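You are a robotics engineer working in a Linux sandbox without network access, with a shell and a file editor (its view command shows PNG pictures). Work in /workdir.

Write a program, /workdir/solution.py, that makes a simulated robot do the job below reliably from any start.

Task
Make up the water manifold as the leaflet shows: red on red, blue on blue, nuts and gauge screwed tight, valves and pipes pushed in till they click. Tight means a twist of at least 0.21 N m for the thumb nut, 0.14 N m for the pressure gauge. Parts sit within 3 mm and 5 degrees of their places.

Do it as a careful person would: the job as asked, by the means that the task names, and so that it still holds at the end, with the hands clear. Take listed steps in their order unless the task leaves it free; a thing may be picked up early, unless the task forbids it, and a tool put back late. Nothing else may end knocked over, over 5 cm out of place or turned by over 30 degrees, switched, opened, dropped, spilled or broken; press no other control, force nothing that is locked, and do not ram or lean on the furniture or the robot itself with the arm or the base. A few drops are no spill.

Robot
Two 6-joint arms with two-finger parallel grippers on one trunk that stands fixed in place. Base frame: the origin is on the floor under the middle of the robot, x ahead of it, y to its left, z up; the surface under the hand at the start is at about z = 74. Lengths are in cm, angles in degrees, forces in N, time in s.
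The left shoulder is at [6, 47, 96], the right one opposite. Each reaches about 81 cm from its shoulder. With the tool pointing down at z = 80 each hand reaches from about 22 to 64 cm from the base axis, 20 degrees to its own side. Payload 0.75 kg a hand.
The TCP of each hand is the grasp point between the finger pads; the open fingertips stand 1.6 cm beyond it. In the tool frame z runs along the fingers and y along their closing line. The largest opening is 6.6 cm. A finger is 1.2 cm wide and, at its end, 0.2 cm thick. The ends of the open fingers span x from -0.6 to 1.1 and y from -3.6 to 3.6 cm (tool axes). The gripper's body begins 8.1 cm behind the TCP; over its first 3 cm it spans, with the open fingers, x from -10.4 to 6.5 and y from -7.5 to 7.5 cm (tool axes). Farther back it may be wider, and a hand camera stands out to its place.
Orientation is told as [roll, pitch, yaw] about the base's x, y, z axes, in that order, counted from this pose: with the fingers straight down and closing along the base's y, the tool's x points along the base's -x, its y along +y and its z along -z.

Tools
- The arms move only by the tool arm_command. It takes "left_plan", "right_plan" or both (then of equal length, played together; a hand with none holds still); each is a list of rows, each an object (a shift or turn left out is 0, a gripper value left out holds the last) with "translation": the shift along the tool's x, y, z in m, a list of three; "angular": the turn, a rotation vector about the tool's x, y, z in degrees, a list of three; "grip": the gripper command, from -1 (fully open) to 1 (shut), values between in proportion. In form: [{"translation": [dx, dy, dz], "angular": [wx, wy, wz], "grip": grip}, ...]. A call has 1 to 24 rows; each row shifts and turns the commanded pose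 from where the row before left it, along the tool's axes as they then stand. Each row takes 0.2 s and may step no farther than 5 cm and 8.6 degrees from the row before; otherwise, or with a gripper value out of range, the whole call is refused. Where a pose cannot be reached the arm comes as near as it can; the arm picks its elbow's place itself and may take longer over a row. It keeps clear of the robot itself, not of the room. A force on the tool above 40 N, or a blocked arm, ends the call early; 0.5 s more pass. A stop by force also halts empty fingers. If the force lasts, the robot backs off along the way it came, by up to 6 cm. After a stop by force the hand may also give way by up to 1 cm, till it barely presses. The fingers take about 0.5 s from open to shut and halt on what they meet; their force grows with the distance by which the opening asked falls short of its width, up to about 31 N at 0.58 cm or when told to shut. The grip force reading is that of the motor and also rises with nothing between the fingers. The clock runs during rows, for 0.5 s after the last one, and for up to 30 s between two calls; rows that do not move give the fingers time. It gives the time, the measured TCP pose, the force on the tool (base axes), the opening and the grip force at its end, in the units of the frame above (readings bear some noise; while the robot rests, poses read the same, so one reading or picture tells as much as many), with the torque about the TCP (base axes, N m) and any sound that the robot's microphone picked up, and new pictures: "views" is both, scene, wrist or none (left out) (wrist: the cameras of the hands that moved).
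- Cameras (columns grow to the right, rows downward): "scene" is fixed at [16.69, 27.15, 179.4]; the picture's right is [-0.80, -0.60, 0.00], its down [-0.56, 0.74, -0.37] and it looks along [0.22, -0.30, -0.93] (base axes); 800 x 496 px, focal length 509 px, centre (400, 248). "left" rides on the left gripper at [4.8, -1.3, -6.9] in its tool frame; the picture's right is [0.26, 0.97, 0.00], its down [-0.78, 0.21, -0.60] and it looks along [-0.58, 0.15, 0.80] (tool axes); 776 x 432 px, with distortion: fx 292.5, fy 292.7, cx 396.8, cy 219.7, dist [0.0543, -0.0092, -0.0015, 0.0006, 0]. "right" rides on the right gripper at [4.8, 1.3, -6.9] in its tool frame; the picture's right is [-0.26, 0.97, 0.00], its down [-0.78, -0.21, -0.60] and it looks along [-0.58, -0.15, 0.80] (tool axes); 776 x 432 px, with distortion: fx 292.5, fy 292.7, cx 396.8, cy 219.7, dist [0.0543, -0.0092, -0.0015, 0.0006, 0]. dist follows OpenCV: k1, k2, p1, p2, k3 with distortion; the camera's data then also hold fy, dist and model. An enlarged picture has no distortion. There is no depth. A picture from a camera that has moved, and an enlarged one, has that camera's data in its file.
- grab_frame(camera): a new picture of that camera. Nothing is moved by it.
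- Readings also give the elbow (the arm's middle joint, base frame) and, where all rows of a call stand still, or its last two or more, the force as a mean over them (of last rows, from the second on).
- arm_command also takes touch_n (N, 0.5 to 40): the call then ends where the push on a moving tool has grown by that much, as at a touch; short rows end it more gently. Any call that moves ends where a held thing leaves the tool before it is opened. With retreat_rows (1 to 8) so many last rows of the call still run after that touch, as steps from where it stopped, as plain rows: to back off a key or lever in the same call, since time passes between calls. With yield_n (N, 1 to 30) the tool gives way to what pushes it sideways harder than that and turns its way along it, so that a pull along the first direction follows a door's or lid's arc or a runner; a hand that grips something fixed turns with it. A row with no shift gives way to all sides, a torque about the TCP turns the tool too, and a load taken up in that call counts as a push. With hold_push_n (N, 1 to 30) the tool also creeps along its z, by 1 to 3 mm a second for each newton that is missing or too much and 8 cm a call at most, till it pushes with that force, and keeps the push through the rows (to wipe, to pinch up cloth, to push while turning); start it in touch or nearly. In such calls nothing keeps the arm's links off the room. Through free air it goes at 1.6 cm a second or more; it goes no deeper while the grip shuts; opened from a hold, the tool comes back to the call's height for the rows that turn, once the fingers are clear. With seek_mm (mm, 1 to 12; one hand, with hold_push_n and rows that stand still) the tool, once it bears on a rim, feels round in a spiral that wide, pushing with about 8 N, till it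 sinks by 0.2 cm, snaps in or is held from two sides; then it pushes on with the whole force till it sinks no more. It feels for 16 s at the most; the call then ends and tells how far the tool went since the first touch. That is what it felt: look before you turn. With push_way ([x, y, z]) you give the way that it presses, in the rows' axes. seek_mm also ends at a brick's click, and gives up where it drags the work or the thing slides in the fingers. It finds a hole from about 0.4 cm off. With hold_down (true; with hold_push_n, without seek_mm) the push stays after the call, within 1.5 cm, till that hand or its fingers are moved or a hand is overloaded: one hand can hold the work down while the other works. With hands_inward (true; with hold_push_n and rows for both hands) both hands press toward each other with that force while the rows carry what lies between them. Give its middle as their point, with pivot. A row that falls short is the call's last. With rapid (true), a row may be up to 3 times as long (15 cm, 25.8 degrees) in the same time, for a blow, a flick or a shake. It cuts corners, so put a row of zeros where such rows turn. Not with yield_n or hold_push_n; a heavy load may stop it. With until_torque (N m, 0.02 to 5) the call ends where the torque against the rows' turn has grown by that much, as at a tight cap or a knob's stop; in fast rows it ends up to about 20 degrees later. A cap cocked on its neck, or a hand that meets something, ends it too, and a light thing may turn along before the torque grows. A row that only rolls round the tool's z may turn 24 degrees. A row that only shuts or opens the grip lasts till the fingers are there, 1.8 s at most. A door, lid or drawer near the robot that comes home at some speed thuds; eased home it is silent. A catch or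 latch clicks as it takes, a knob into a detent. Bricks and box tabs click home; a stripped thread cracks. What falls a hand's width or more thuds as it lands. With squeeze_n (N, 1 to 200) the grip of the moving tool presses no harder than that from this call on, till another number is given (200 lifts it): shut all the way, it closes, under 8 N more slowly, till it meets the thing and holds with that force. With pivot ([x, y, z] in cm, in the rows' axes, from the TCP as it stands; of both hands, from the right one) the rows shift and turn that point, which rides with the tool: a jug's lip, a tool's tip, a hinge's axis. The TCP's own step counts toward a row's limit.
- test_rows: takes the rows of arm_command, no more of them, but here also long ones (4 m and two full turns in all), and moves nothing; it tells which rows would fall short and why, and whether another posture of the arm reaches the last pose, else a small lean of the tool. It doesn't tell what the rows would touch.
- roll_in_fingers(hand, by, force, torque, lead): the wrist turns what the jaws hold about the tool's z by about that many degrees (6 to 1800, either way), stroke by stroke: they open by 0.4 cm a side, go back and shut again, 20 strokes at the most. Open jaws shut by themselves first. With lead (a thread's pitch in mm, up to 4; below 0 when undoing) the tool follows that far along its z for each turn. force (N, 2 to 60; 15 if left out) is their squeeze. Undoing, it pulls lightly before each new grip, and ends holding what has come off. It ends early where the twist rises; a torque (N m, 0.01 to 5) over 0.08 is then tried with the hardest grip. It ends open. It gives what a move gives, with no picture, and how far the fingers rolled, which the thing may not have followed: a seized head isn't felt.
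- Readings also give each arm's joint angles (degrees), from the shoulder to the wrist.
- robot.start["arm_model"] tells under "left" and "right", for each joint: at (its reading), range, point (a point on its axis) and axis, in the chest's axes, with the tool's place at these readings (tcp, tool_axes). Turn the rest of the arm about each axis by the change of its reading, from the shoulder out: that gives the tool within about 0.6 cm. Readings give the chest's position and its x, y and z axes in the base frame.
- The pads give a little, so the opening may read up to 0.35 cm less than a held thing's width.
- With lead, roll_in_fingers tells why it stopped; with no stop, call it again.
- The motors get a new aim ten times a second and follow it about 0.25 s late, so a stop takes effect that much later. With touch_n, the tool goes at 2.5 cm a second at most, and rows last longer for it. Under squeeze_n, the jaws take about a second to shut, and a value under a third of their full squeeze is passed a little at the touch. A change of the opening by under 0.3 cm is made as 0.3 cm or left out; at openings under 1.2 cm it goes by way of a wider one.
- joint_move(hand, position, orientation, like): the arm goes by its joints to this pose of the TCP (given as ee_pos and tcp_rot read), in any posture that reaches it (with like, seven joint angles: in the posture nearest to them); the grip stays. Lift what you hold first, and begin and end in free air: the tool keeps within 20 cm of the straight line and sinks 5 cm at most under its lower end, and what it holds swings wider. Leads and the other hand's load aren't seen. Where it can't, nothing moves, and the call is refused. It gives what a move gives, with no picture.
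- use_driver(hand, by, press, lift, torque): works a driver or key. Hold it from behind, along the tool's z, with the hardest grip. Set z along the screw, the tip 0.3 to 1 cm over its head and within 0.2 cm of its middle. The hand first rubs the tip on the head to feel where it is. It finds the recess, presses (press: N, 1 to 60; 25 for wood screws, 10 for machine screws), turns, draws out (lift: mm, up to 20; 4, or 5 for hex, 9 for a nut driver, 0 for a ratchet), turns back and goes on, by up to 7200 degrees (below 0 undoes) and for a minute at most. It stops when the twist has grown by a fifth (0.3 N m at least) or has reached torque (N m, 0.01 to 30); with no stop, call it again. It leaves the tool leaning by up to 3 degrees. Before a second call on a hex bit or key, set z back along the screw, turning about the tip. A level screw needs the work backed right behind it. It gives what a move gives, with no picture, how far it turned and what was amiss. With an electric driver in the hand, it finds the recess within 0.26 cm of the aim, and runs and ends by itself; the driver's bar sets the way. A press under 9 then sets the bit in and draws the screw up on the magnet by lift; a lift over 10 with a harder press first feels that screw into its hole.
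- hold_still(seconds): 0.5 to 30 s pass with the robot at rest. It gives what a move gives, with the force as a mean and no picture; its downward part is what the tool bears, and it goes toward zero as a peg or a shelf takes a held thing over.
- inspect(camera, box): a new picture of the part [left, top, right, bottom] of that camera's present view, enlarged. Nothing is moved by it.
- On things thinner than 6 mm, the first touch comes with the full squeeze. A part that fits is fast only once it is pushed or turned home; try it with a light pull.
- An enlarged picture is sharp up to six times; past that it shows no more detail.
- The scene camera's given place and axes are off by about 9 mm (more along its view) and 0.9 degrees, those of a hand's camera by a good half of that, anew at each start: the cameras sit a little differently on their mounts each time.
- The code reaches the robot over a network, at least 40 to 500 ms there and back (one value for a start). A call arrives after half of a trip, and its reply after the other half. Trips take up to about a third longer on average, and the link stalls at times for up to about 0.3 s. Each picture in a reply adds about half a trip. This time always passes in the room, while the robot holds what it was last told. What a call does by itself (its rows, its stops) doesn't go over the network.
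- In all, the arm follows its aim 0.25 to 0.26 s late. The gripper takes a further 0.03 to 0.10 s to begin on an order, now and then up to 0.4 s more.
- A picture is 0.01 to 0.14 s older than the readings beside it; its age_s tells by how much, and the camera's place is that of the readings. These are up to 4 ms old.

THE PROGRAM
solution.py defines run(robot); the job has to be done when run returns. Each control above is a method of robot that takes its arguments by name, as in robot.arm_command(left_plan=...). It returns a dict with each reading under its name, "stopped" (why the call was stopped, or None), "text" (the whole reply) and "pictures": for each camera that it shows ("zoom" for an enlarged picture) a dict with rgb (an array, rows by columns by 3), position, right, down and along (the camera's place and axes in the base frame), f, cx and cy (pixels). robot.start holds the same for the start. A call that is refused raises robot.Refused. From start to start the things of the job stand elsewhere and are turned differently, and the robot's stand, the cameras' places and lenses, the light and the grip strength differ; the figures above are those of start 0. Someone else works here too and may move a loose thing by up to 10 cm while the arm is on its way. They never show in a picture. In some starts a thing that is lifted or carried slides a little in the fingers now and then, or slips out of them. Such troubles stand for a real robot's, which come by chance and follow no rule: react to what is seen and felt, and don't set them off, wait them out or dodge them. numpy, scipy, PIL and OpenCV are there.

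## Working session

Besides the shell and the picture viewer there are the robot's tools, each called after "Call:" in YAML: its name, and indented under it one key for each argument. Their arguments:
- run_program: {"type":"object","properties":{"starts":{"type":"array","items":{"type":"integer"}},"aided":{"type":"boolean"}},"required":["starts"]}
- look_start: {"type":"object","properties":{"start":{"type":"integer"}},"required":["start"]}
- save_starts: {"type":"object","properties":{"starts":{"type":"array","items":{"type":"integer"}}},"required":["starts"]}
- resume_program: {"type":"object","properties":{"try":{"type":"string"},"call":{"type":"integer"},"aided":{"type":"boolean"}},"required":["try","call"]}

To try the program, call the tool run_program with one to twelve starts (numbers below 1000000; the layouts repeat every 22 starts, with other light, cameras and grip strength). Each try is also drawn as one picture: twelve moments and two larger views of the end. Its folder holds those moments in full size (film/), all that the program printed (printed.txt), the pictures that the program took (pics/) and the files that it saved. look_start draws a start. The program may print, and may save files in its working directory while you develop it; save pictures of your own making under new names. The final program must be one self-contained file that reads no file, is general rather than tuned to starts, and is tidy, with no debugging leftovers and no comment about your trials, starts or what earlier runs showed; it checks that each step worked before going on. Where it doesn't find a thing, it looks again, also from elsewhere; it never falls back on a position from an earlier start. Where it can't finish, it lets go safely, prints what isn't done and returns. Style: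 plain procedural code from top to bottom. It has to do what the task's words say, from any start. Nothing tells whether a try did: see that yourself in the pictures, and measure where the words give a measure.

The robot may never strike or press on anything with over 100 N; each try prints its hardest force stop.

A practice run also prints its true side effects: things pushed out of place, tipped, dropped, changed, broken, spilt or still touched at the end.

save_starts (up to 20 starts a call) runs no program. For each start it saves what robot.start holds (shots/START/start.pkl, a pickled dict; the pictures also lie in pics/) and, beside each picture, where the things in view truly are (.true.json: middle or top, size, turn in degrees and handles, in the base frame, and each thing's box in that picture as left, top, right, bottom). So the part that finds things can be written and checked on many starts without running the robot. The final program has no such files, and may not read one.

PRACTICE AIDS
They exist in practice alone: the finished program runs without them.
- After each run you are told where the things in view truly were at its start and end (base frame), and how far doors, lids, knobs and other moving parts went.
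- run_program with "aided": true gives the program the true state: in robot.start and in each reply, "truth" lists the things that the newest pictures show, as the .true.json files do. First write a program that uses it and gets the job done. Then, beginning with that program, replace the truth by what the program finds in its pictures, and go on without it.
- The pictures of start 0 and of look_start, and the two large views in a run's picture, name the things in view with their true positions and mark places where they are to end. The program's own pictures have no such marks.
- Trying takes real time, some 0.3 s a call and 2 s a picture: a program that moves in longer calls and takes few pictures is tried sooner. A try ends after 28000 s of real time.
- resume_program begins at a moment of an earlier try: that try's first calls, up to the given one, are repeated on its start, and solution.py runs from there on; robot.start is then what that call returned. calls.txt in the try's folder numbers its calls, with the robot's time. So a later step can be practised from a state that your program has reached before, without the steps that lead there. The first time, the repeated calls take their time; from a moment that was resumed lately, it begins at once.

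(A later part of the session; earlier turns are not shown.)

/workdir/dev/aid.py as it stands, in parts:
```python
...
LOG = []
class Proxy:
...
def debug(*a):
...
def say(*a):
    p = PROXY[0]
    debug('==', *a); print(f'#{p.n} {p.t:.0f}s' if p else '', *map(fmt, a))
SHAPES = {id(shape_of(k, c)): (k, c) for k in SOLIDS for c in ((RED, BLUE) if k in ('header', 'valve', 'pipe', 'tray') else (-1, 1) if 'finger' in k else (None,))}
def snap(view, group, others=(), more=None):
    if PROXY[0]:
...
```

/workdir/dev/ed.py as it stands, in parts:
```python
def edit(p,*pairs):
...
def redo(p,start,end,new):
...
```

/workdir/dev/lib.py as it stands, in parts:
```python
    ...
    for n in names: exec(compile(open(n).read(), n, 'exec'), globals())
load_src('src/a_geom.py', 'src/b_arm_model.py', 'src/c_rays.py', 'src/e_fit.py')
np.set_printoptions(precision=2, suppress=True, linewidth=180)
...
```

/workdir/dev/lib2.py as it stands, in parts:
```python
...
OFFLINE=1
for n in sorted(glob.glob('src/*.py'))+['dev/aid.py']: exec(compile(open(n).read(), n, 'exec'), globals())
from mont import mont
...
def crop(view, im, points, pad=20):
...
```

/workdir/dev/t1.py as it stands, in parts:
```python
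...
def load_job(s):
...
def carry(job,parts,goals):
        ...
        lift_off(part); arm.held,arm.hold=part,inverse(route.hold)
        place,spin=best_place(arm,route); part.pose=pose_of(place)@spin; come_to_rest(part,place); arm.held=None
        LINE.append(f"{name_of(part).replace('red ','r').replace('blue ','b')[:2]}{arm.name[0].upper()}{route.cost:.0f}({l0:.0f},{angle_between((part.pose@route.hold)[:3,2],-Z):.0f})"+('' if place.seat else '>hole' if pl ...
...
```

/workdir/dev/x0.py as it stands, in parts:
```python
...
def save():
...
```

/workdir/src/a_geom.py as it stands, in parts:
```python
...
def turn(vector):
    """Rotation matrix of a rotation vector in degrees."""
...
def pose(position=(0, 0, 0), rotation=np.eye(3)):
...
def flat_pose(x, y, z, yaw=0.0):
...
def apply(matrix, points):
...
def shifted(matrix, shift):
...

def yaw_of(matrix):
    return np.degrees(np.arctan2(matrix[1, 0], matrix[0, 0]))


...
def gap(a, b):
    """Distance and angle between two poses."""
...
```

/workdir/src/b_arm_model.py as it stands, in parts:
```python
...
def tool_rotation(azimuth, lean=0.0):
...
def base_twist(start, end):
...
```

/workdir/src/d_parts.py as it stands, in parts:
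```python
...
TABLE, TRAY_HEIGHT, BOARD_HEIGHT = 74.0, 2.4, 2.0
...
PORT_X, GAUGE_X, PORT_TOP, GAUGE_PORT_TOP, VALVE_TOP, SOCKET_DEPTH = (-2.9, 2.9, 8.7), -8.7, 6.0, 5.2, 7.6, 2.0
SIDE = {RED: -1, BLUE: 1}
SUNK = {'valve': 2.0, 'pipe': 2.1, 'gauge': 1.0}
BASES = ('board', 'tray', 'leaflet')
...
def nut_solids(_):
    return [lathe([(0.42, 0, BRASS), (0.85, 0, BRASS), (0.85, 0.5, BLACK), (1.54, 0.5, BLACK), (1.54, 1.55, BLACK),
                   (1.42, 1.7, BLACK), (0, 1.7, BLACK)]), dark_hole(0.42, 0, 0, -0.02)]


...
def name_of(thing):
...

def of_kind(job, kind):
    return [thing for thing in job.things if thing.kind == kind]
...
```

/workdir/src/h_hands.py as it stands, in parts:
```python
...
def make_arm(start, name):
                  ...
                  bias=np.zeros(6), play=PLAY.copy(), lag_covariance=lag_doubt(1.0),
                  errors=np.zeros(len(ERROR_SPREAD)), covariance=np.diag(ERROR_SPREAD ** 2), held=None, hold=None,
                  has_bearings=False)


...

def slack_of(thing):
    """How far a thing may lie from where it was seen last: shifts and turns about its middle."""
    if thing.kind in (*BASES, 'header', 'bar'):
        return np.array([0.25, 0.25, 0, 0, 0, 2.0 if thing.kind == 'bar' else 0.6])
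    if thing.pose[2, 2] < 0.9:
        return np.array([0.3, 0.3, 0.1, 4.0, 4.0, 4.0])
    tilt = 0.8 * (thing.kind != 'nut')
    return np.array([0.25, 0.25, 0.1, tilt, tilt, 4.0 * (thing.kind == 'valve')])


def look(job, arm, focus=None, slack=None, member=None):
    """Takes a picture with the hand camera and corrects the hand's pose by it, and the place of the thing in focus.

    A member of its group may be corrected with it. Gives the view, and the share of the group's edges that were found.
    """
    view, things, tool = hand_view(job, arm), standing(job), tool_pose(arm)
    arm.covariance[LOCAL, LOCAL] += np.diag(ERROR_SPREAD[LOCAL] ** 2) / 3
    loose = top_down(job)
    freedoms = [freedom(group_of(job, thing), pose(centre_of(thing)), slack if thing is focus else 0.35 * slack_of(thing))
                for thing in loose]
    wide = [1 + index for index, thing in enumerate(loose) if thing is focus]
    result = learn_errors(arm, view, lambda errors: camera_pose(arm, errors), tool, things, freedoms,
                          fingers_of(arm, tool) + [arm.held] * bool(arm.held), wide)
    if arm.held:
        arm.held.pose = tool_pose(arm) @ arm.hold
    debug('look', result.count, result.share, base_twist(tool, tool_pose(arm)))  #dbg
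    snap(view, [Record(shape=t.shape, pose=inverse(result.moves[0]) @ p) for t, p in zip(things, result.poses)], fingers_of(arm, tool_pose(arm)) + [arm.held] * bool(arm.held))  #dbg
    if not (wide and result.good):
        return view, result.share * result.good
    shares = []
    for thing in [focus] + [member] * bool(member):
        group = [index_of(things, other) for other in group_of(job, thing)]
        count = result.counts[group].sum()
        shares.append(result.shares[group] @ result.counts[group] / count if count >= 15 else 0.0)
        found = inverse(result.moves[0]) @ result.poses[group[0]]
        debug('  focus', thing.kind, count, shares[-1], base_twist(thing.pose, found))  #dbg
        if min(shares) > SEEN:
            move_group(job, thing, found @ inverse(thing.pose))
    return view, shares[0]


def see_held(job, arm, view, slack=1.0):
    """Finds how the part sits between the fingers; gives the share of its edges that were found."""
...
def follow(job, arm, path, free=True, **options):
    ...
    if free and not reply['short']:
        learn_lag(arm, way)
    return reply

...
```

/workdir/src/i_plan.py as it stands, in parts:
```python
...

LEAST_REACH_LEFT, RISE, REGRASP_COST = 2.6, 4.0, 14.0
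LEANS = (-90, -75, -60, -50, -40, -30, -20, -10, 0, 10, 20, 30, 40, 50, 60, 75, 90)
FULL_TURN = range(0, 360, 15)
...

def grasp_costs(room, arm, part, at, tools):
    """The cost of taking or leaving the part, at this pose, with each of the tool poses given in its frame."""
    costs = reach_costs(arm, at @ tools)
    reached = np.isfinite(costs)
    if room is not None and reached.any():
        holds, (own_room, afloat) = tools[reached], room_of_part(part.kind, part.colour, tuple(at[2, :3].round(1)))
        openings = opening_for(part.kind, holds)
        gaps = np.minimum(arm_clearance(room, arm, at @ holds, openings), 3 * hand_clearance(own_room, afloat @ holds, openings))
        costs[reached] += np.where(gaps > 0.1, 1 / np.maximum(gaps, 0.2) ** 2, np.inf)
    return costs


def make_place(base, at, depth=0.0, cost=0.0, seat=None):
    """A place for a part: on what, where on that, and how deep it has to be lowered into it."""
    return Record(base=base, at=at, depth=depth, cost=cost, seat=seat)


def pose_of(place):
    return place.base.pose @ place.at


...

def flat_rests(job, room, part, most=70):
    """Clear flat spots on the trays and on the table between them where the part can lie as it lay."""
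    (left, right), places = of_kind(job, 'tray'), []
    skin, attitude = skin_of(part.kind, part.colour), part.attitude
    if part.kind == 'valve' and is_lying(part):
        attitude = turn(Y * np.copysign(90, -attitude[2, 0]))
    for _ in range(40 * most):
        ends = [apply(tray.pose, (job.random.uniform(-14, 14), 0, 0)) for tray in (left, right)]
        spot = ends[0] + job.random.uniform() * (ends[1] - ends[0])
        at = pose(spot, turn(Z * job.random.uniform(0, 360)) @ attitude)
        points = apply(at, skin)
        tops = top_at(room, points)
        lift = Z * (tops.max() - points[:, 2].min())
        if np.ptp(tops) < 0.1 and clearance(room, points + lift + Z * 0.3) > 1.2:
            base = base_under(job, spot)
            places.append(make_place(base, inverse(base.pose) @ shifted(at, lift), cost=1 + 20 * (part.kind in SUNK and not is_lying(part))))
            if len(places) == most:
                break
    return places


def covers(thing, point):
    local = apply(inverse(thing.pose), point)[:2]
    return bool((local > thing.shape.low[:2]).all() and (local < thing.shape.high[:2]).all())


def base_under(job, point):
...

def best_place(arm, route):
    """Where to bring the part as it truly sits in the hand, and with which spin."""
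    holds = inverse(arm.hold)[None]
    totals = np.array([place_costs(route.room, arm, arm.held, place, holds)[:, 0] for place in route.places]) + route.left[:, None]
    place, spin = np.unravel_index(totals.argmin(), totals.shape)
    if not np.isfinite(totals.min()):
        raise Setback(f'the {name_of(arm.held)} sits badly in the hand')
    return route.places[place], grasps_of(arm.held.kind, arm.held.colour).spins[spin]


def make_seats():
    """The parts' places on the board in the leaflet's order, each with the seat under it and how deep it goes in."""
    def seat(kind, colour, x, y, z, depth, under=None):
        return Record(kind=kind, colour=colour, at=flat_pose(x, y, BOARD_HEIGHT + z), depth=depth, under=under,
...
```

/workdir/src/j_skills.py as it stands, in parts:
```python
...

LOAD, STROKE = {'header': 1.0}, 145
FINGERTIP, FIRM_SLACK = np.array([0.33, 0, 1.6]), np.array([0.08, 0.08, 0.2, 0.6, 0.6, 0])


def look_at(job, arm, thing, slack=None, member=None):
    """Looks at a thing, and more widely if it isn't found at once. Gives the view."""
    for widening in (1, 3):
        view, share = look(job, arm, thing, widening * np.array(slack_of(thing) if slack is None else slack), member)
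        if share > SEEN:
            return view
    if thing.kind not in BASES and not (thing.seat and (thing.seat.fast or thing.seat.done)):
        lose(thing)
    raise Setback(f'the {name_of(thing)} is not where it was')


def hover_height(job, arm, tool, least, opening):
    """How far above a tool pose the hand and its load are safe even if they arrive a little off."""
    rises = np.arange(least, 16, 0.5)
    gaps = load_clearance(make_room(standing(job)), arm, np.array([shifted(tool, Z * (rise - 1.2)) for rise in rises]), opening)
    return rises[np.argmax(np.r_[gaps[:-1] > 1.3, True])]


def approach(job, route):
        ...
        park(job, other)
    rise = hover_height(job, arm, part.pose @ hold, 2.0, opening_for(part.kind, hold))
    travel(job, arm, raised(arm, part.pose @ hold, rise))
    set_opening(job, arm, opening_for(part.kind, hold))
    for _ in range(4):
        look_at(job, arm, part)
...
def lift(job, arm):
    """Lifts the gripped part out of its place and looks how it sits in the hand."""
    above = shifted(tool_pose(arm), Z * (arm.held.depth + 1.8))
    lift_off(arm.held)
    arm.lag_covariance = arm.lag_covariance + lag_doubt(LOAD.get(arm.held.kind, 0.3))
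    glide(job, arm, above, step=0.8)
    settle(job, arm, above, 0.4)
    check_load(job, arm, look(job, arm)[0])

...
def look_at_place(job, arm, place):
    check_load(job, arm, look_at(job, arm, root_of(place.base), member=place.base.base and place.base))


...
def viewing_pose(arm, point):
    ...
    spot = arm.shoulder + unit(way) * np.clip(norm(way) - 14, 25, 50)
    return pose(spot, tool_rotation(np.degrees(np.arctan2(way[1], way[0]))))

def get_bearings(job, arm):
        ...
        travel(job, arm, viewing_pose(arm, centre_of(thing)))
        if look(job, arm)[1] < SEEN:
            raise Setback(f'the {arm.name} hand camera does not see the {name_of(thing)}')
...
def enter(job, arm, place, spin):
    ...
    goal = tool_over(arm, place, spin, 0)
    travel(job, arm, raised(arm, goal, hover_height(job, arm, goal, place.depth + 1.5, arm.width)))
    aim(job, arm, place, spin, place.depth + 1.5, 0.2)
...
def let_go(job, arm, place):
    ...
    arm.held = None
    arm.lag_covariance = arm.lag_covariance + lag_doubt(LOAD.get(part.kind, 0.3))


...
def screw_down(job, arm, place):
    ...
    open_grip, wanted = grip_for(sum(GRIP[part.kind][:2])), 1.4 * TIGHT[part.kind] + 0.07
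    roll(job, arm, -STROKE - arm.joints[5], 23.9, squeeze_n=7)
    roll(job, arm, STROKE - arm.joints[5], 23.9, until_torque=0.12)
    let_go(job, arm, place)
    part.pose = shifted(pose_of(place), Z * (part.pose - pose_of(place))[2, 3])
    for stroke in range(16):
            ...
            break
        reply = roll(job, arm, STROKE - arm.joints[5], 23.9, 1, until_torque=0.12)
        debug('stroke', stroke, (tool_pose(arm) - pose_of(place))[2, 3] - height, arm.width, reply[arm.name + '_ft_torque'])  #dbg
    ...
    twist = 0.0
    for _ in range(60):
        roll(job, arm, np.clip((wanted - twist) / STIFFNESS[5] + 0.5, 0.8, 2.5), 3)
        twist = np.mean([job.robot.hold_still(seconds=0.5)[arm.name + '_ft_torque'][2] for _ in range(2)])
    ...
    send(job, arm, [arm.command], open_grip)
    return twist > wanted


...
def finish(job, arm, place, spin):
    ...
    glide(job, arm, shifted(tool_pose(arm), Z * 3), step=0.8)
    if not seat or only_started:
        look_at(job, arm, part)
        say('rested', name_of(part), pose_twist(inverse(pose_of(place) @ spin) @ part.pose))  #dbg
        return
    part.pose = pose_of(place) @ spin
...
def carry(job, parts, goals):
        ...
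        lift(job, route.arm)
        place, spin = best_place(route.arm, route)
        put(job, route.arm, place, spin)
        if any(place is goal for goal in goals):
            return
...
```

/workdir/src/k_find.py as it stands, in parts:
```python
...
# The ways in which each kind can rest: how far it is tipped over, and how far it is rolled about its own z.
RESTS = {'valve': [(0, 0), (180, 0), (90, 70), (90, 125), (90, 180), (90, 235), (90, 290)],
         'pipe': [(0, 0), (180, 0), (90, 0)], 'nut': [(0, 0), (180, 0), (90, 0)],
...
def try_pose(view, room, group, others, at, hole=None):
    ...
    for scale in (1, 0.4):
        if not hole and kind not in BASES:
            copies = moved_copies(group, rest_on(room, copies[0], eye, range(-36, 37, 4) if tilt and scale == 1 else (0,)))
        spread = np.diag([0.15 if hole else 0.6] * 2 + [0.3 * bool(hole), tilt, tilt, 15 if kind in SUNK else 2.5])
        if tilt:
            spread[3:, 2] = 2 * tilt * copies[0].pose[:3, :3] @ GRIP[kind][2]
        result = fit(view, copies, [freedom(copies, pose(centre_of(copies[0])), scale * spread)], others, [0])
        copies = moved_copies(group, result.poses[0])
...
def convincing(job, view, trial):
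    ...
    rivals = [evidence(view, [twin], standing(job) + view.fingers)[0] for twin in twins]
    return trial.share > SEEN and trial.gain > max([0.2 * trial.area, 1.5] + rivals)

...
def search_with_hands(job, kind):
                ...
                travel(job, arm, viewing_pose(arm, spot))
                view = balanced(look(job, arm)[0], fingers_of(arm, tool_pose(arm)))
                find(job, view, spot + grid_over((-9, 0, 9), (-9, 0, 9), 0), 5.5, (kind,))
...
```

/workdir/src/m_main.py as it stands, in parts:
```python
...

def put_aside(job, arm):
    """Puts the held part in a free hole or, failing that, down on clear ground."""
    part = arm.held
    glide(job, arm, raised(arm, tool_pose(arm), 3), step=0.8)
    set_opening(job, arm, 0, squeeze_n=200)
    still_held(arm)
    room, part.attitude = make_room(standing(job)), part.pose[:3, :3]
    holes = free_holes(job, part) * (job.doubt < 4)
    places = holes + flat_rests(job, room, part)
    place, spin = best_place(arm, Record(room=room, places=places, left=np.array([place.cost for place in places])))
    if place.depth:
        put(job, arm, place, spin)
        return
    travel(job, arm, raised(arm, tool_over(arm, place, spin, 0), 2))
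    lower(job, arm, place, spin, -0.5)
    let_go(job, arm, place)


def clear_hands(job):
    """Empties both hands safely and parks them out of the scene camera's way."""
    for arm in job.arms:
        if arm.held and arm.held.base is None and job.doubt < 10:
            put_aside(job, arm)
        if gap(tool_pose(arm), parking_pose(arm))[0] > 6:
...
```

```bash
cd /workdir && grep -n "^#68 " runs/021_start29/debug.txt | grep -v "check" | cut -c1-160 | head; grep "^#[789][0-9] " runs/021_start29/debug.txt | grep -v settle | cut -c1-150 | head -30; ls runs/021_start29/pics | grep scene.png | tr '\n' ' '; python3 - <<'E'
import glob
from PIL import Image
ps=sorted(glob.glob('/workdir/runs/021_start29/pics/*scene.png'))
a=Image.new('RGB',(1200,500))
for i,p in enumerate(ps[1:3]): a.paste(Image.open(p).crop((400,170,600,336)).resize((600,500),Image.BICUBIC),(600*i,0))
a.save('/workdir/view/a.png')
E
```

```text
74:#68 131s trial blue valve False None 2.68 20.76 0.69 [ 33.71 -16.56  75.75] [ 0.9   0.44 -0.02]
75:#68 131s trial blue valve False None 2.54 21.15 0.69 [ 33.67 -16.63  75.52] [0.9  0.43 0.03]
76:#68 131s trial blue valve False None 2.11 21.02 0.67 [ 33.72 -16.62  75.54] [ 0.93  0.36 -0.02]
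77:#68 131s trial blue valve False None 1.59 20.08 0.69 [ 33.71 -16.53  75.88] [-0.84  0.54 -0.02]
78:#68 131s trial blue valve False None 2.68 20.76 0.69 [ 33.71 -16.56  75.75] [ 0.9   0.44 -0.02]
79:#68 131s trial blue valve False None 2.54 21.15 0.69 [ 33.67 -16.63  75.52] [0.9  0.43 0.03]
80:#68 131s trial blue valve False None 2.11 21.02 0.67 [ 33.72 -16.62  75.54] [ 0.93  0.36 -0.02]
81:#68 131s trial blue valve False None 1.59 20.08 0.69 [ 33.71 -16.53  75.88] [-0.84  0.54 -0.02]
82:#68 131s == survey; lost ['blue valve']
#71 158s look 1355 0.86 [ 0.07  0.2  -0.02 -0.16  0.03 -0.09]
#71 158s trial blue valve False None 3.64 10.76 0.67 [ 22.72 -14.64  74.89] [-0.87 -0.48  0.09]
#71 158s trial blue valve False None 3.90 10.13 0.55 [ 22.76 -13.76  75.44] [-0.91  0.42  0.03]
#71 158s trial blue valve False None 3.18 10.05 0.48 [ 22.95 -12.71  75.22] [-0.9   0.41  0.12]
#73 169s look 793 0.94 [0.02 0.01 0.11 0.12 0.12 0.01]
#75 179s look 767 0.92 [ 0.07  0.02 -0.02  0.15 -0.03 -0.04]
#75 179s trial blue valve False None -0.04 1.56 0.00 [18.84 43.78 75.39] [-0.94  0.34  0.  ]
#77 191s look 889 0.87 [ 0.05  0.04  0.01 -0.04  0.07 -0.06]
#77 191s trial blue valve False None 0.23 1.04 0.17 [69.96 -6.19 76.61] [-0.02 -1.   -0.02]
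#79 202s look 1051 0.92 [ 0.04 -0.09 -0.02  0.19 -0.03  0.04]
#81 212s look 1008 0.91 [ 0.04  0.01 -0.07 -0.04 -0.15  0.02]
#81 212s trial blue valve False None 0.26 2.38 0.00 [57.94 27.52 77.6 ] [ 0.82 -0.57  0.  ]
#85 230s look 1325 0.85 [ 0.1   0.08  0.    0.12  0.12 -0.2 ]
#85 230s trial blue valve False None 3.91 20.38 0.68 [ 33.81 -16.41  76.27] [-0.71  0.7  -0.03]
#85 230s trial blue valve False None 3.77 20.38 0.66 [ 33.82 -16.43  76.22] [-0.71  0.7  -0.03]
#85 230s trial blue valve False None 2.90 20.56 0.67 [ 33.84 -16.43  76.17] [-0.73  0.68 -0.03]
#87 242s look 760 0.89 [-0.01  0.04  0.02  0.12  0.11  0.17]
#87 242s trial blue valve False None 5.89 15.39 0.30 [ 31.29 -18.36  81.6 ] [ 0.  0. -1.]
#87 242s trial blue valve False None 6.32 21.56 0.23 [ 31.98 -18.68  75.06] [0.99 0.13 0.03]
#87 242s trial blue valve False None 5.54 17.96 0.17 [ 31.67 -18.89  77.22] [ 0.95  0.17 -0.27]
#87 242s trial blue valve False tray 3.89 22.10 0.05 [ 43.97 -22.55  74.76] [-0. -0.  1.]
#87 242s trial blue valve False None 2.91 17.94 0.22 [ 33.33 -10.68  75.79] [-0.91  0.41 -0.05]
#87 242s trial blue valve False None 1.88 17.37 0.22 [ 33.19 -10.54  75.93] [-0.91  0.41 -0.08]
#89 254s look 933 0.92 [ 0.03  0.04 -0.01  0.24 -0.08  0.01]
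#91 265s look 824 0.85 [ 0.08  0.07  0.05 -0.13  0.17 -0.21]
#91 265s trial blue valve False None 9.30 24.49 0.15 [66.6  -3.23 75.25] [-0.99 -0.13 -0.01]
#91 265s trial blue valve False None 7.06 22.21 0.19 [ 66.22 -10.22  75.21] [-0.99 -0.13  0.  ]
#91 265s trial blue valve False None 7.52 23.76 0.16 [ 65.4  -10.48  75.19] [-0.95 -0.3   0.01]
#91 265s trial blue valve False None 7.63 21.16 0.14 [ 65.26 -10.74  75.61] [ 0.05 -1.   -0.04]
#91 265s trial blue valve False None 6.72 23.14 0.16 [66.1  -2.79 75.06] [ 0.95 -0.32  0.03]
000_scene.png 004_scene.png 075_scene.png 334_scene.png 450_scene.png 460_scene.png 470_scene.png 480_scene.png 490_scene.png 500_scene.png 510_scene.png 520_scene.png 
```

View /workdir/view/a.png

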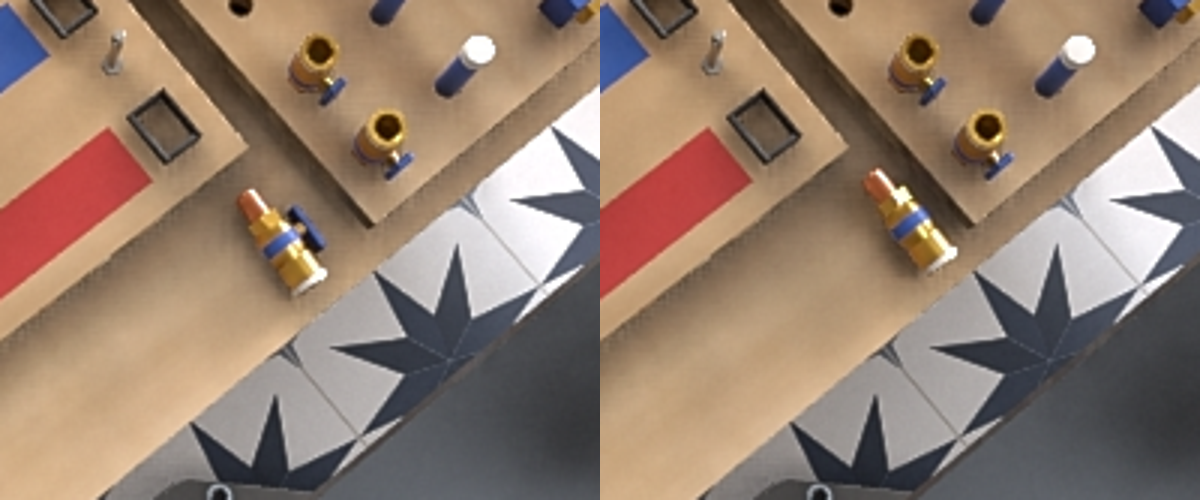

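```bash
cd /workdir && cp -r src /tmp/src_021 && python3 - <<'E'
import sys; sys.path.insert(0,'dev')
from ed import edit, redo
edit('src/d_parts.py',"""(0.85, 0.5, BLACK), (1.54, 0.5, BLACK), (1.54, 1.55, BLACK),
                   (1.42, 1.7, BLACK)""","""(0.85, 0.5, BLACK), (1.51, 0.5, BLACK), (1.51, 1.55, BLACK),
                   (1.39, 1.7, BLACK)""",
"""def of_kind(job, kind):""",'''def rolled_down(at):
    """A lying valve's pose once it has rolled till its handle touches the ground."""
    dip = np.degrees(np.arctan2(at[2, 1], abs(at[2, 0])))
    return at @ flat_pose(0, 0, 0, np.copysign(1, at[2, 0]) * (dip - HANDLE_DIP))


def of_kind(job, kind):''',
"SIDE = {RED: -1, BLUE: 1}\n","HANDLE_DIP = 16.0\nSIDE = {RED: -1, BLUE: 1}\n")

redo('src/h_hands.py','def slack_of(thing):','def see_held(','''def slack_of(thing):
    """How far a thing may lie from where it was seen last: shifts and turns about its middle."""
    if thing.kind in (*BASES, 'header', 'bar'):
        return np.array([0.25, 0.25, 0, 0, 0, 2.0 if thing.kind == 'bar' else 0.6])
    if thing.pose[2, 2] < 0.9:
        return np.array([0.3, 0.3, 0.05, 3.0, 3.0, 3.0])
    tilt, rise = 0.8 * (thing.kind != 'nut'), 0.1 * bool(thing.seat and not thing.seat.done)
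    return np.array([0.25, 0.25, rise, tilt, tilt, 5.0 * (thing.kind == 'valve')])


def look(job, arm, focus=()):
    """Takes a picture with the hand camera and corrects the hand's pose by it, and the places of the things in focus.

    focus lists things with their slack, each before those that rest on it. Gives the view with the share of all
    edges that were found, and with that share for each thing in focus.
    """
    view, things, tool = hand_view(job, arm), standing(job), tool_pose(arm)
    arm.covariance[LOCAL, LOCAL] += np.diag(ERROR_SPREAD[LOCAL] ** 2) / 3
    loose, slacks = top_down(job), {id(thing): slack for thing, slack in focus}
    freedoms = [freedom(group_of(job, thing), pose(centre_of(thing)), slacks.get(id(thing), 0.35 * slack_of(thing)))
                for thing in loose]
    result = learn_errors(arm, view, lambda errors: camera_pose(arm, errors), tool, things, freedoms,
                          fingers_of(arm, tool) + [arm.held] * bool(arm.held), [1 + index_of(loose, thing) for thing, _ in focus])
    if arm.held:
        arm.held.pose = tool_pose(arm) @ arm.hold
    debug('look', result.count, result.share, base_twist(tool, tool_pose(arm)))  #dbg
    snap(view, [Record(shape=t.shape, pose=inverse(result.moves[0]) @ p) for t, p in zip(things, result.poses)], fingers_of(arm, tool_pose(arm)) + [arm.held] * bool(arm.held))  #dbg
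    view.share, view.shares = result.share * result.good, []
    for thing, _ in focus:
        group = [index_of(things, other) for other in group_of(job, thing)]
        count = result.counts[group].sum()
        view.shares.append(result.shares[group] @ result.counts[group] / count if result.good and count >= 15 else 0.0)
        found = inverse(result.moves[0]) @ result.poses[group[0]]
        debug('  focus', thing.kind, count, view.shares[-1], base_twist(thing.pose, found))  #dbg
        if min(view.shares) > SEEN:
            move_group(job, thing, found @ inverse(thing.pose))
    return view


''')
edit('src/h_hands.py',"""        learn_lag(arm, way)
""","""        debug('  lag', arm.name[0], arm.joints.round(0), way.round(0), joint_lag(arm), arm.bias, arm.held and arm.held.kind)  #dbg
        learn_lag(arm, way)
""","held=None, hold=None,\n","held=None, hold=None,\n                  origin=None,\n")
edit('src/h_hands.py',"""                  origin=None,
                  has_bearings=False)""","""                  origin=None, has_bearings=False)""")

edit('src/i_plan.py',"LEAST_REACH_LEFT, RISE, REGRASP_COST = 2.6, 4.0, 14.0\n","LEAST_REACH_LEFT, RISE, REGRASP_COST, NARROWING = 2.6, 4.0, 14.0, 0.7\n")
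redo('src/i_plan.py','def grasp_costs(','def make_place(','''def grasp_costs(room, arm, part, at, tools):
    """The cost of taking or leaving the part, at this pose, with each of the tool poses given in its frame.

    A grasp that is only clear with the fingers less open and a little higher costs much more.
    """
    costs = reach_costs(arm, at @ tools)
    reached = np.isfinite(costs)
    if room is not None and reached.any():
        holds, (own_room, afloat) = tools[reached], room_of_part(part.kind, part.colour, tuple(at[2, :3].round(1)))
        openings = opening_for(part.kind, holds)
        own_gaps = 3 * hand_clearance(own_room, afloat @ holds, openings)
        gaps = np.minimum(arm_clearance(room, arm, at @ holds, openings), own_gaps)
        extra, tight = np.where(gaps > 0.1, 1 / np.maximum(gaps, 0.2) ** 2, np.inf), (gaps <= 0.1) & (own_gaps > 0.1)
        if tight.any():
            extra[tight] = np.where(arm_clearance(room, arm, shifted(at, Z * 0.3) @ holds[tight], openings[tight] - NARROWING) > 0.1, 45, np.inf)
        costs[reached] += extra
    return costs


''')
redo('src/i_plan.py','def flat_rests(','def covers(','''def flat_rests(job, room, part, most=70):
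    """Clear flat spots on the trays and on the table between them where the part can lie as it lay.

    A lying part that has to be stood up gets its top turned toward a shoulder.
    """
    (left, right), places = of_kind(job, 'tray'), []
    skin, attitude, stands_up = skin_of(part.kind, part.colour), part.attitude, part.kind in SUNK and is_lying(part)
    if part.kind == 'valve' and stands_up:
        attitude = rolled_down(pose(rotation=turn(Y * np.copysign(90, -attitude[2, 0]))))[:3, :3]
    for attempt in range(40 * most):
        ends = [apply(tray.pose, (job.random.uniform(-14, 14), 0, 0)) for tray in (left, right)]
        spot = ends[0] + job.random.uniform() * (ends[1] - ends[0])
        toward = azimuth_of(job.arms[attempt % 2].shoulder - spot) - azimuth_of(attitude[:, 2])
        at = pose(spot, turn(Z * (job.random.normal(toward, 30) if stands_up else job.random.uniform(0, 360))) @ attitude)
        points = apply(at, skin)
        tops = top_at(room, points)
        lift = Z * (tops.max() - points[:, 2].min())
        if np.ptp(tops) < 0.1 and clearance(room, points + lift + Z * 0.3) > 1.2:
            base = base_under(job, spot)
            places.append(make_place(base, inverse(base.pose) @ shifted(at, lift), cost=1 + 20 * (part.kind in SUNK and not stands_up)))
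            if len(places) == most:
                break
    return places


''')
redo('src/i_plan.py','def best_place(','def make_seats(','''def best_place(arm, route):
    """Where to bring the part as it truly sits in the hand, or nearly so, and with which spin; None if nowhere."""
    holds = np.array([inverse(arm.hold), route.hold])
    doubts = [0, 8 if max(np.divide(gap(*holds), (0.8, 20))) < 1 else np.inf]
    totals = np.array([(place_costs(route.room, arm, arm.held, place, holds) + doubts).min(1) + left
                       for place, left in zip(route.places, route.left)])
    if not np.isfinite(totals).any():
        return None
    place, spin = np.unravel_index(totals.argmin(), totals.shape)
    return route.places[place], grasps_of(arm.held.kind, arm.held.colour).spins[spin]


''')
edit('src/a_geom.py',"""def yaw_of(matrix):
    return np.degrees(np.arctan2(matrix[1, 0], matrix[0, 0]))
""","""def azimuth_of(vector):
    return np.degrees(np.arctan2(vector[1], vector[0]))


def yaw_of(matrix):
    return azimuth_of(matrix[:, 0])
""")

redo('src/j_skills.py','def look_at(job','def hover_height(','''def look_at(job, arm, thing, slack=None, member=None):
    """Looks at a thing, and more widely if it isn't found well at once. Gives the view.

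    The board under a seated part is looked for too, and so is a member of the thing's group.
    """
    outer = [(root_of(thing), slack_of(root_of(thing)))] * bool(thing.seat)
    focus = outer + [(thing, slack_of(thing) if slack is None else np.array(slack))]
    focus += [(member, 0.35 * slack_of(member))] if member else []
    for widening, enough in ((1, 0.62), (3, SEEN)):
        view = look(job, arm, [(other, widening * spread) for other, spread in focus])
        if view.shares[len(outer)] > enough:
            return view
    if thing.kind not in BASES and not (thing.seat and (thing.seat.fast or thing.seat.done)):
        lose(thing)
    raise Setback(f'the {name_of(thing)} is not where it was')


''')
edit('src/j_skills.py',"""    rise = hover_height(job, arm, part.pose @ hold, 2.0, opening_for(part.kind, hold))
    travel(job, arm, raised(arm, part.pose @ hold, rise))
    set_opening(job, arm, opening_for(part.kind, hold))
""","""    opening = opening_for(part.kind, hold)
    opening -= NARROWING * (arm_clearance(route.room, arm, (part.pose @ hold)[None], opening)[0] <= 0.1)
    rise = hover_height(job, arm, part.pose @ hold, 2.0, opening)
    travel(job, arm, raised(arm, part.pose @ hold, rise + SAG_MARGIN))
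    set_opening(job, arm, opening)
""",
"LOAD, STROKE = {'header': 1.0}, 145\n","LOAD, STROKE, SAG_MARGIN = {'header': 1.0}, 145, 1.5\n",
"""    above = shifted(tool_pose(arm), Z * (arm.held.depth + 1.8))
    lift_off(arm.held)
""","""    part = arm.held
    above = shifted(tool_pose(arm), Z * (part.depth + 1.8))
    arm.origin = make_place(part.base, inverse(part.base.pose) @ part.pose, part.depth)
    lift_off(part)
""","LOAD.get(arm.held.kind, 0.3))\n    glide(job, arm, above","LOAD.get(part.kind, 0.3))\n    glide(job, arm, above",
"check_load(job, arm, look(job, arm)[0])","check_load(job, arm, look(job, arm))",
"""    check_load(job, arm, look_at(job, arm, root_of(place.base), member=place.base.base and place.base))
""","""    view = look_at(job, arm, root_of(place.base), member=place.base.base and place.base) if place.depth else look(job, arm)
    check_load(job, arm, view)
""",
"return pose(spot, tool_rotation(np.degrees(np.arctan2(way[1], way[0]))))","return pose(spot, tool_rotation(azimuth_of(way)))",
"if look(job, arm)[1] < SEEN:","if look(job, arm).share < SEEN:",
"place.depth + 1.5, arm.width)))","place.depth + 1.5, arm.width) + SAG_MARGIN))",
"""    roll(job, arm, -STROKE - arm.joints[5], 23.9, squeeze_n=7)
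    roll(job, arm, STROKE - arm.joints[5], 23.9, until_torque=0.12)
    let_go(job, arm, place)
""","""    let_go(job, arm, place)
""",
"reply = roll(job, arm, STROKE - arm.joints[5], 23.9, 1, until_torque=0.12)","reply = roll(job, arm, STROKE - arm.joints[5], 23.9, 1, until_torque=0.12, squeeze_n=7)",
"""    for _ in range(60):
        roll(job, arm, np.clip((wanted - twist) / STIFFNESS[5] + 0.5, 0.8, 2.5), 3)""","""    for _ in range(40):
        roll(job, arm, np.clip((wanted - twist) / STIFFNESS[5] + 0.7, 1.2, 2.5), 3)""",
"""    return twist > wanted
""","""    return twist > TIGHT[part.kind] + 0.08
""",
"""    if not seat or only_started:
        look_at(job, arm, part)
""","""    if not seat or only_started:
        part.pose = shifted(pose_of(place) @ spin, Z * (part.pose - pose_of(place))[2, 3] * bool(seat))
        look_at(job, arm, part)
""",
"""        place, spin = best_place(route.arm, route)
        put(job, route.arm, place, spin)
        if any(place is goal for goal in goals):""","""        choice = best_place(route.arm, route)
        if not choice:
            raise Setback(f'the {name_of(route.part)} sits badly in the hand')
        put(job, route.arm, *choice)
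        if any(choice[0] is goal for goal in goals):""")

edit('src/k_find.py',"(90, 70), (90, 125), (90, 180), (90, 235), (90, 290)],","*[(90, roll) for roll in (25, 74, 135, 225, 286, 335)]],",
"""        if not hole and kind not in BASES:
            copies = moved_copies(group, rest_on(room, copies[0], eye, range(-36, 37, 4) if tilt and scale == 1 else (0,)))
        spread = np.diag([0.15 if hole else 0.6] * 2 + [0.3 * bool(hole), tilt, tilt, 15 if kind in SUNK else 2.5])
        if tilt:
            spread[3:, 2] = 2 * tilt * copies[0].pose[:3, :3] @ GRIP[kind][2]
""","""        rolls_down = kind == 'valve' and abs(copies[0].pose[2, 2]) < 0.15 and -0.65 < copies[0].pose[2, 1] < 0.65
        if rolls_down:
            copies = moved_copies(group, rolled_down(copies[0].pose))
        if not hole and kind not in BASES:
            copies = moved_copies(group, rest_on(room, copies[0], eye, range(-36, 37, 4) if tilt and scale == 1 else (0,)))
        spread = np.diag([0.15 if hole else 0.6] * 2 + [0.3 * bool(hole and hole.seat), tilt, tilt, 15 if kind in SUNK else 2.5])
        if tilt and not rolls_down:
            spread[3:, 2] = 2 * tilt * copies[0].pose[:3, :3] @ GRIP[kind][2]
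""",
"trial.gain > max([0.2 * trial.area, 1.5] + rivals)","trial.gain > max([(0.1 if trial.share > 0.6 else 0.2) * trial.area, 1.5] + rivals)",
"""    for arm in job.arms:
        for spot in grid_over(front_line(job) + np.array([6, 28]), arm.side * np.array([0, 22, 44]), TABLE):
""","""    for arm in job.arms[::job.random.choice((-1, 1))]:
        for spot in job.random.permutation(grid_over(front_line(job) + np.array([6, 28]), arm.side * np.array([0, 22, 44]), TABLE)):
""","balanced(look(job, arm)[0], fingers_of","balanced(look(job, arm), fingers_of")

redo('src/m_main.py','def put_aside(','def clear_hands(','''def put_aside(job, arm):
    """Puts the held part in a free hole, down on clear ground, or else back where it was taken."""
    part = arm.held
    glide(job, arm, raised(arm, tool_pose(arm), 3), step=0.8)
    set_opening(job, arm, 0, squeeze_n=200)
    still_held(arm)
    room = make_room(standing(job))
    places = free_holes(job, part) * (job.doubt < 4) + flat_rests(job, room, part)
    choice = best_place(arm, Record(room=room, hold=inverse(arm.hold), places=places, left=[place.cost for place in places]))
    place, spin = choice or (arm.origin, np.eye(4))
    if place.depth and job.doubt < 6:
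        put(job, arm, place, spin)
        return
    travel(job, arm, raised(arm, tool_over(arm, place, spin, place.depth), 1 + SAG_MARGIN))
    settle(job, arm, tool_over(arm, place, spin, place.depth + 0.8), 0.15)
    lower(job, arm, place, spin, -0.5)
    let_go(job, arm, place)


''')
edit('dev/aid.py',"""    debug('==', *a); print(f'#{p.n} {p.t:.0f}s' if p else '', *map(fmt, a))""","""    debug('==', *a)
    if a[0] == 'SETBACK': SETBACKS.append(f'#{p.n} {str(a[1])[:60]}' if p else '')
SETBACKS = []""")
edit('dev/t1.py',"place,spin=best_place(arm,route)","place,spin=best_place(arm,route)"+"")
E
cat > dev/wrap.py <<'E'


_run, _print = run, print
def print(*a, **k):
    if k: return _print(*a, **k)
    if not str(a[0]).startswith('Trying'): _print(*[str(x)[:150] for x in a])
def run(robot):
    p = Proxy(robot)
    try:
        _run(p)
    finally:
        pickle.dump(LOG, open('log.pkl', 'wb'))
        _print('cpu %.0f' % time.process_time(), len(SETBACKS), 'setbacks:', '; '.join(SETBACKS[:5]))
E
(python3 dev/c2.py 23 24 25 26 27 > /tmp/c2a.txt 2>&1 &  python3 dev/c2.py 28 29 30 31 32 > /tmp/c2b.txt 2>&1; wait); cat /tmp/c2a.txt /tmp/c2b.txt | cut -c1-220
```

```text
23 45s lost [] shift [ 1.18 -1.4 ] scale 1.001 yaw 0.5 med 0.06 []
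24 26s lost [] shift [ 0.39 -0.14] scale 1.000 yaw 0.0 med 0.12 []
25 29s lost [] shift [0.78 0.19] scale 0.999 yaw -0.4 med 0.12 []
26 25s lost [] shift [ 0.44 -1.19] scale 0.998 yaw -0.3 med 0.13 []
27 24s lost [] shift [0.04 2.18] scale 0.999 yaw 1.1 med 0.14 []
28 27s lost [] shift [ 0.63 -0.19] scale 0.999 yaw 0.1 med 0.11 []
29 27s lost [] shift [ 1.1  -1.06] scale 0.999 yaw 0.4 med 0.13 []
30 18s lost [] shift [0.27 0.67] scale 1.000 yaw 0.8 med 0.10 []
31 38s lost [] shift [-0.42 -0.09] scale 1.002 yaw 0.7 med 0.08 []
32 34s lost [] shift [0.16 0.27] scale 0.997 yaw -0.1 med 0.11 []
```

```bash
cd /workdir && (python3 dev/t1.py 23 24 25 26 27 > /tmp/c2a.txt 2>&1 &  python3 dev/t1.py 28 29 30 31 32 > /tmp/c2b.txt 2>&1; wait); cat /tmp/c2a.txt /tmp/c2b.txt | cut -c1-520
```

```text
== 23 [42.64  9.99] -1 -> [38.21  6.57] 90 gap [ 7.6  20.03] front 28.7
bvR37(15,14)>flat bvR6(50,40)>hole rvL45(2,90)>hole bvR51(10,16)>flat bvR9(40,50)>hole rvL49(14,14)>flat rvL7(40,50)>hole bvR52(4,1)>flat bvL10(40,50)>hole BOARDL(10) rhL0(10,10) bhR1(20,20) baR3(10,10) baL2(20,20) nuR15(10,10) regripR1 nuL1(0,0) gaR15(20,20) regripR0 rvL1(20,20) rvL1(10,10) bvR1(20,20) rvL1(0,0) bvR3(30,30) bvL9(30,30) rpL1(20,20) rpL1(10,10) bpR1(20,20) rpL1(0,0) bpR3(30,30) bpL14(60,60) 109s
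== 24 [50.9   1.45] -95 -> [37.85 -0.07] -90 gap [ 1.88 20.95] front 28.4
rvL16(42,50)>hole BOARDL(0) bhR1(14,14) rhL0(10,10) baL3(10,10) baR2(10,10) nuL1(0,0) nuR3(0,0) gaR17(40,40) regripL1 bvR3(30,30) bvR1(20,20) bvR1(10,10) rvL1(0,0) rvL2(10,10) rvL4(20,20) bpR2(30,30) bpR1(20,20) bpR1(10,10) rpL1(10,10) rpL2(20,20) rpL5(30,30) 27s
== 25 [47.73 15.23] -91 -> [36.59 13.38] -90 gap [14.97 20.59] front 27.1
bvL51(1,1)>flat bvL10(40,50)>hole BOARDL(0) !!! no way to carry the blue header was found 8s
== 26 [44.28 18.87] 13 -> [37.54 16.33] 90 gap [17.39 20.06] front 28.0
bvL5(33,40)>hole BOARDL(0) rhL0(0,0) !!! no way to carry the blue header was found 6s
== 27 [49.4  -4.75] -85 -> [37.72 -3.38] -90 gap [-5.8  21.43] front 28.2
rvL48(52,50)>flat rvL16(60,30)>hole BOARDR(0) bhR1(10,10) rhL0(10,10) baL3(10,10) baR2(10,10) nuL15(10,10) regripL1 nuR1(0,0) gaR16(30,30) regripL6 bvR2(20,20) bvR1(10,10) rvL1(10,10) bvR1(1,0) rvL2(20,20) rvL10(50,50) bpR2(30,30) bpR1(10,10) rpL1(10,10) bpR1(0,0) rpL3(20,20) rpL9(60,60) 25s
== 28 [49.22  8.4 ] -163 -> [42.53  8.45] -90 gap [11.2  21.75] front 33.0
rvL18(16,75)>hole rvL34(8,4)>flat rvL6(50,40)>hole BOARDL(20) bhR10(36,36) rhL0(0,0) baR6(10,10) baL2(10,10) nuR16(30,30) regripR7 nuL15(20,20) regripL1 gaR111(40,40)>hole !!! no way to carry the gauge was found 19s
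== 29 [46.36 -0.33] -91 -> [36.14 -0.39] -90 gap [ 2.67 22.06] front 26.6
bvR18(50,40)>hole BOARDL(0) bhR1(14,14) rhL0(0,0) baL2(10,10) baR2(10,10) nuL2(0,0) nuR1(0,0) gaR17(40,40) regripL0 bvR3(20,20) bvR1(10,10) bvR1(0,0) rvL1(0,0) rvL1(10,10) rvL3(20,20) bpR2(30,30) bpR1(20,20) bpR1(10,10) rpL1(0,0) rpL2(20,20) rpL5(30,30) 26s
== 30 [42.76  5.86] 89 -> [37.11  3.27] 90 gap [ 5.46 21.18] front 27.6
BOARDL(0) rhL0(10,10) bhR0(10,10) baR2(10,10) baL2(10,10) nuR5(0,0) nuL2(0,0) gaR15(20,20) regripR0 rvL1(20,20) rvL1(10,10) bvR1(10,10) rvL1(1,0) bvR1(20,20) bvR4(30,30) rpL2(20,20) rpL1(10,10) bpR1(10,10) rpL1(0,0) bpR2(21,20) bpR9(60,60) 23s
== 31 [48.21  4.29] -90 -> [37.04  4.6 ] -90 gap [ 6.63 21.03] front 27.5
rvL7(31,60)>hole bvR10(40,50)>hole BOARDL(0) bhR2(22,22) rhL0(0,0) baR2(10,10) baL2(10,10) nuR3(0,0) nuL5(0,0) gaR23(40,40) regripL0 bvR3(20,20) bvR1(10,10) bvR6(30,30) rvL1(0,0) rvL2(20,20) rvL1(0,0) bpR2(30,30) bpR1(20,20) bpR7(50,50) rpL1(10,10) rpL2(20,20) rpL1(0,0) 37s
== 32 [47.77 -4.24] -90 -> [37.3  -1.85] -90 gap [-3.53 20.69] front 27.8
bvR49(3,1)>flat bvR8(50,40)>hole rvL50(14,14)>flat rvL7(40,50)>hole BOARDR(0) bhR1(14,14) rhL0(10,10) baL2(10,10) baR2(10,10) nuL2(0,0) nuR1(0,0) gaR17(40,40) regripL2 bvR2(30,30) bvR1(10,10) rvL1(0,0) bvR1(0,0) rvL2(20,20) rvL3(30,30) bpR2(30,30) bpR1(20,20) rpL1(10,10) bpR1(10,10) rpL2(20,20) rpL7(50,50) 41s
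```

```bash
cd /workdir && sed -n '1,8p' dev/t1.py > dev/t0.py && cat > /tmp/a.py <<'E'
exec(open('/workdir/dev/t0.py').read())
ways=[(az,lean,roll) for az in (0,180) for lean in LEANS[3:-3] for roll in range(-50,51,10)]
def grid(c):
    c=c.reshape(2,11,11)
    return [' | '.join(''.join('%3s'%('.' if not np.isfinite(v) else min(int(v),99)) for v in c[a,i]) for a in (0,1)) for i in range(11)]
for s,yaw in ((26,90),(25,-90)):
    job=load_job(s); board=of_kind(job,'board')[0]; board.pose=best_board_pose(job,board); print(s,board.pose[:2,3],yaw_of(board.pose))
    part=[h for h in of_kind(job,'header') if h.colour==BLUE][0]; room=room_without(job,part); g=grasps_of('header',BLUE); arm=job.arms[1]
    print(part.pose[:3,3]); pl=place_of(job,job.seats[1])
    for a,b in zip(grid(grasp_costs(room,arm,part,part.pose,g.tools)),grid(grasp_costs(room,arm,part,pose_of(pl),g.tools))): print(a,' || ',b)
E
python3 /tmp/a.py
```

```text
26 [37.54 16.33] 90.0
[ 46.29 -22.87  76.4 ]
  .  .  .  .  .  .  .  .  .  .  . |   .  .  .  .  .  .  .  .  .  .  .  ||    .  .  .  .  .  .  .  .  .  .  . |   .  .  .  .  .  .  .  .  .  .  .
  .  .  .  .  .  .  .  .  .  .  . |   .  .  .  .  .  .  .  .  .  .  .  ||    .  .  .  .  .  .  .  .  .  .  . |   .  .  .  .  .  .  .  .  .  .  .
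  .  .  .  .  .  3  1  0  .  .  . |   .  .  .  .  2  7  .  .  .  .  .  ||    .  .  .  .  .  .  .  .  .  .  . |   .  .  .  .  .  .  7  .  .  .  .
  .  .  .  . 11  0  0  0  .  .  . |   .  .  .  .  0  0 24  .  .  .  .  ||    .  .  .  .  .  .  .  .  .  .  . |   .  .  .  .  .  .  .  .  .  .  .
  .  .  .  . 45  0  0  0  .  .  . |   .  .  1  .  0  0  4  .  .  .  .  ||    .  .  .  .  .  .  .  .  .  .  . |   .  .  .  .  .  .  .  .  .  .  .
  .  .  .  . 45  0  0  0  0  7  . |   .  7  .  .  0  0 45  .  .  .  .  ||    .  .  .  .  .  .  .  .  .  .  . |   .  .  .  .  .  .  .  .  .  .  .
  .  .  .  . 11  0  0  0  0  .  . |   .  .  .  .  0  0 45  .  .  .  .  ||    .  .  .  .  .  .  .  .  .  .  . |   .  .  .  .  .  .  .  .  .  .  .
  .  .  .  .  4  0  0  1  8  .  . |   .  .  .  .  1  0  4  .  .  .  .  ||    .  .  .  .  .  .  .  .  .  .  . |   .  .  .  .  .  .  .  .  .  .  .
  .  .  .  .  .  1  .  .  .  .  . |   .  .  .  .  .  .  .  .  .  .  .  ||    .  .  .  .  .  .  .  .  .  .  . |   .  .  .  .  .  .  .  .  .  .  .
  .  .  .  .  .  .  .  .  .  .  . |   .  .  .  .  .  .  .  .  .  .  .  ||    .  .  .  .  .  .  .  .  .  .  . |   .  .  .  .  .  .  .  .  .  .  .
  .  .  .  .  .  .  .  .  .  .  . |   .  .  .  .  .  .  .  .  .  .  .  ||    .  .  .  .  .  .  .  .  .  .  . |   .  .  .  .  .  .  .  .  .  .  .
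25 [36.59 13.38] -90.0
[ 43.87 -25.78  76.4 ]
  .  .  .  .  .  .  .  .  .  .  . |   .  .  .  .  .  .  .  .  .  .  .  ||    .  .  .  .  .  .  .  .  .  .  . |   .  .  .  .  .  .  .  .  .  .  .
  .  .  .  .  .  .  .  .  .  .  . |   .  .  .  .  .  .  .  .  .  .  .  ||    .  .  .  .  .  .  .  .  .  .  . |   .  .  .  .  .  .  .  .  .  .  .
  .  .  .  .  4  0  0  0  .  .  . |   .  .  .  .  3  7  .  .  .  .  .  ||    .  .  .  .  .  .  .  .  .  .  . |   .  .  .  .  .  .  .  .  .  .  .
  .  .  .  . 11  0  0  0  .  .  . |   .  .  .  .  0  0  .  .  .  .  .  ||    .  .  .  .  .  .  .  .  .  .  . |   .  .  .  .  .  .  .  .  .  .  .
  .  .  .  . 45  0  0  0  .  .  . |   .  .  1  .  0  0  2  .  .  .  .  ||    .  .  .  .  .  .  .  .  .  .  . |   .  .  .  .  .  .  .  .  .  .  .
  .  .  .  . 45  0  0  0  0  7  . |   .  7  1  .  0  0 45  .  .  .  .  ||    .  .  .  .  .  .  .  .  .  .  . |   .  .  .  .  .  .  .  .  .  .  .
  .  .  .  . 11  0  0  0  0  .  . |   .  .  .  .  0  0 45  .  .  .  .  ||    .  .  .  .  .  .  .  .  .  .  . |   .  .  .  .  .  .  .  .  .  .  .
  .  .  .  . 25  0  0  2  9  .  . |   .  .  .  .  1  0 25  .  .  .  .  ||    .  .  .  .  .  .  .  .  .  .  . |   .  .  .  .  .  .  .  .  .  .  .
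  .  .  .  .  .  1  .  .  .  .  . |   .  .  .  .  .  .  .  .  .  .  .  ||    .  .  .  .  .  .  .  .  .  .  . |   .  .  .  .  .  .  .  .  .  .  .
  .  .  .  .  .  .  .  .  .  .  . |   .  .  .  .  .  .  .  .  .  .  .  ||    .  .  .  .  .  .  .  .  .  .  . |   .  .  .  .  .  .  .  .  .  .  .
  .  .  .  .  .  .  .  .  .  .  . |   .  .  .  .  .  .  .  .  .  .  .  ||    .  .  .  .  .  .  .  .  .  .  . |   .  .  .  .  .  .  .  .  .  .  .
```

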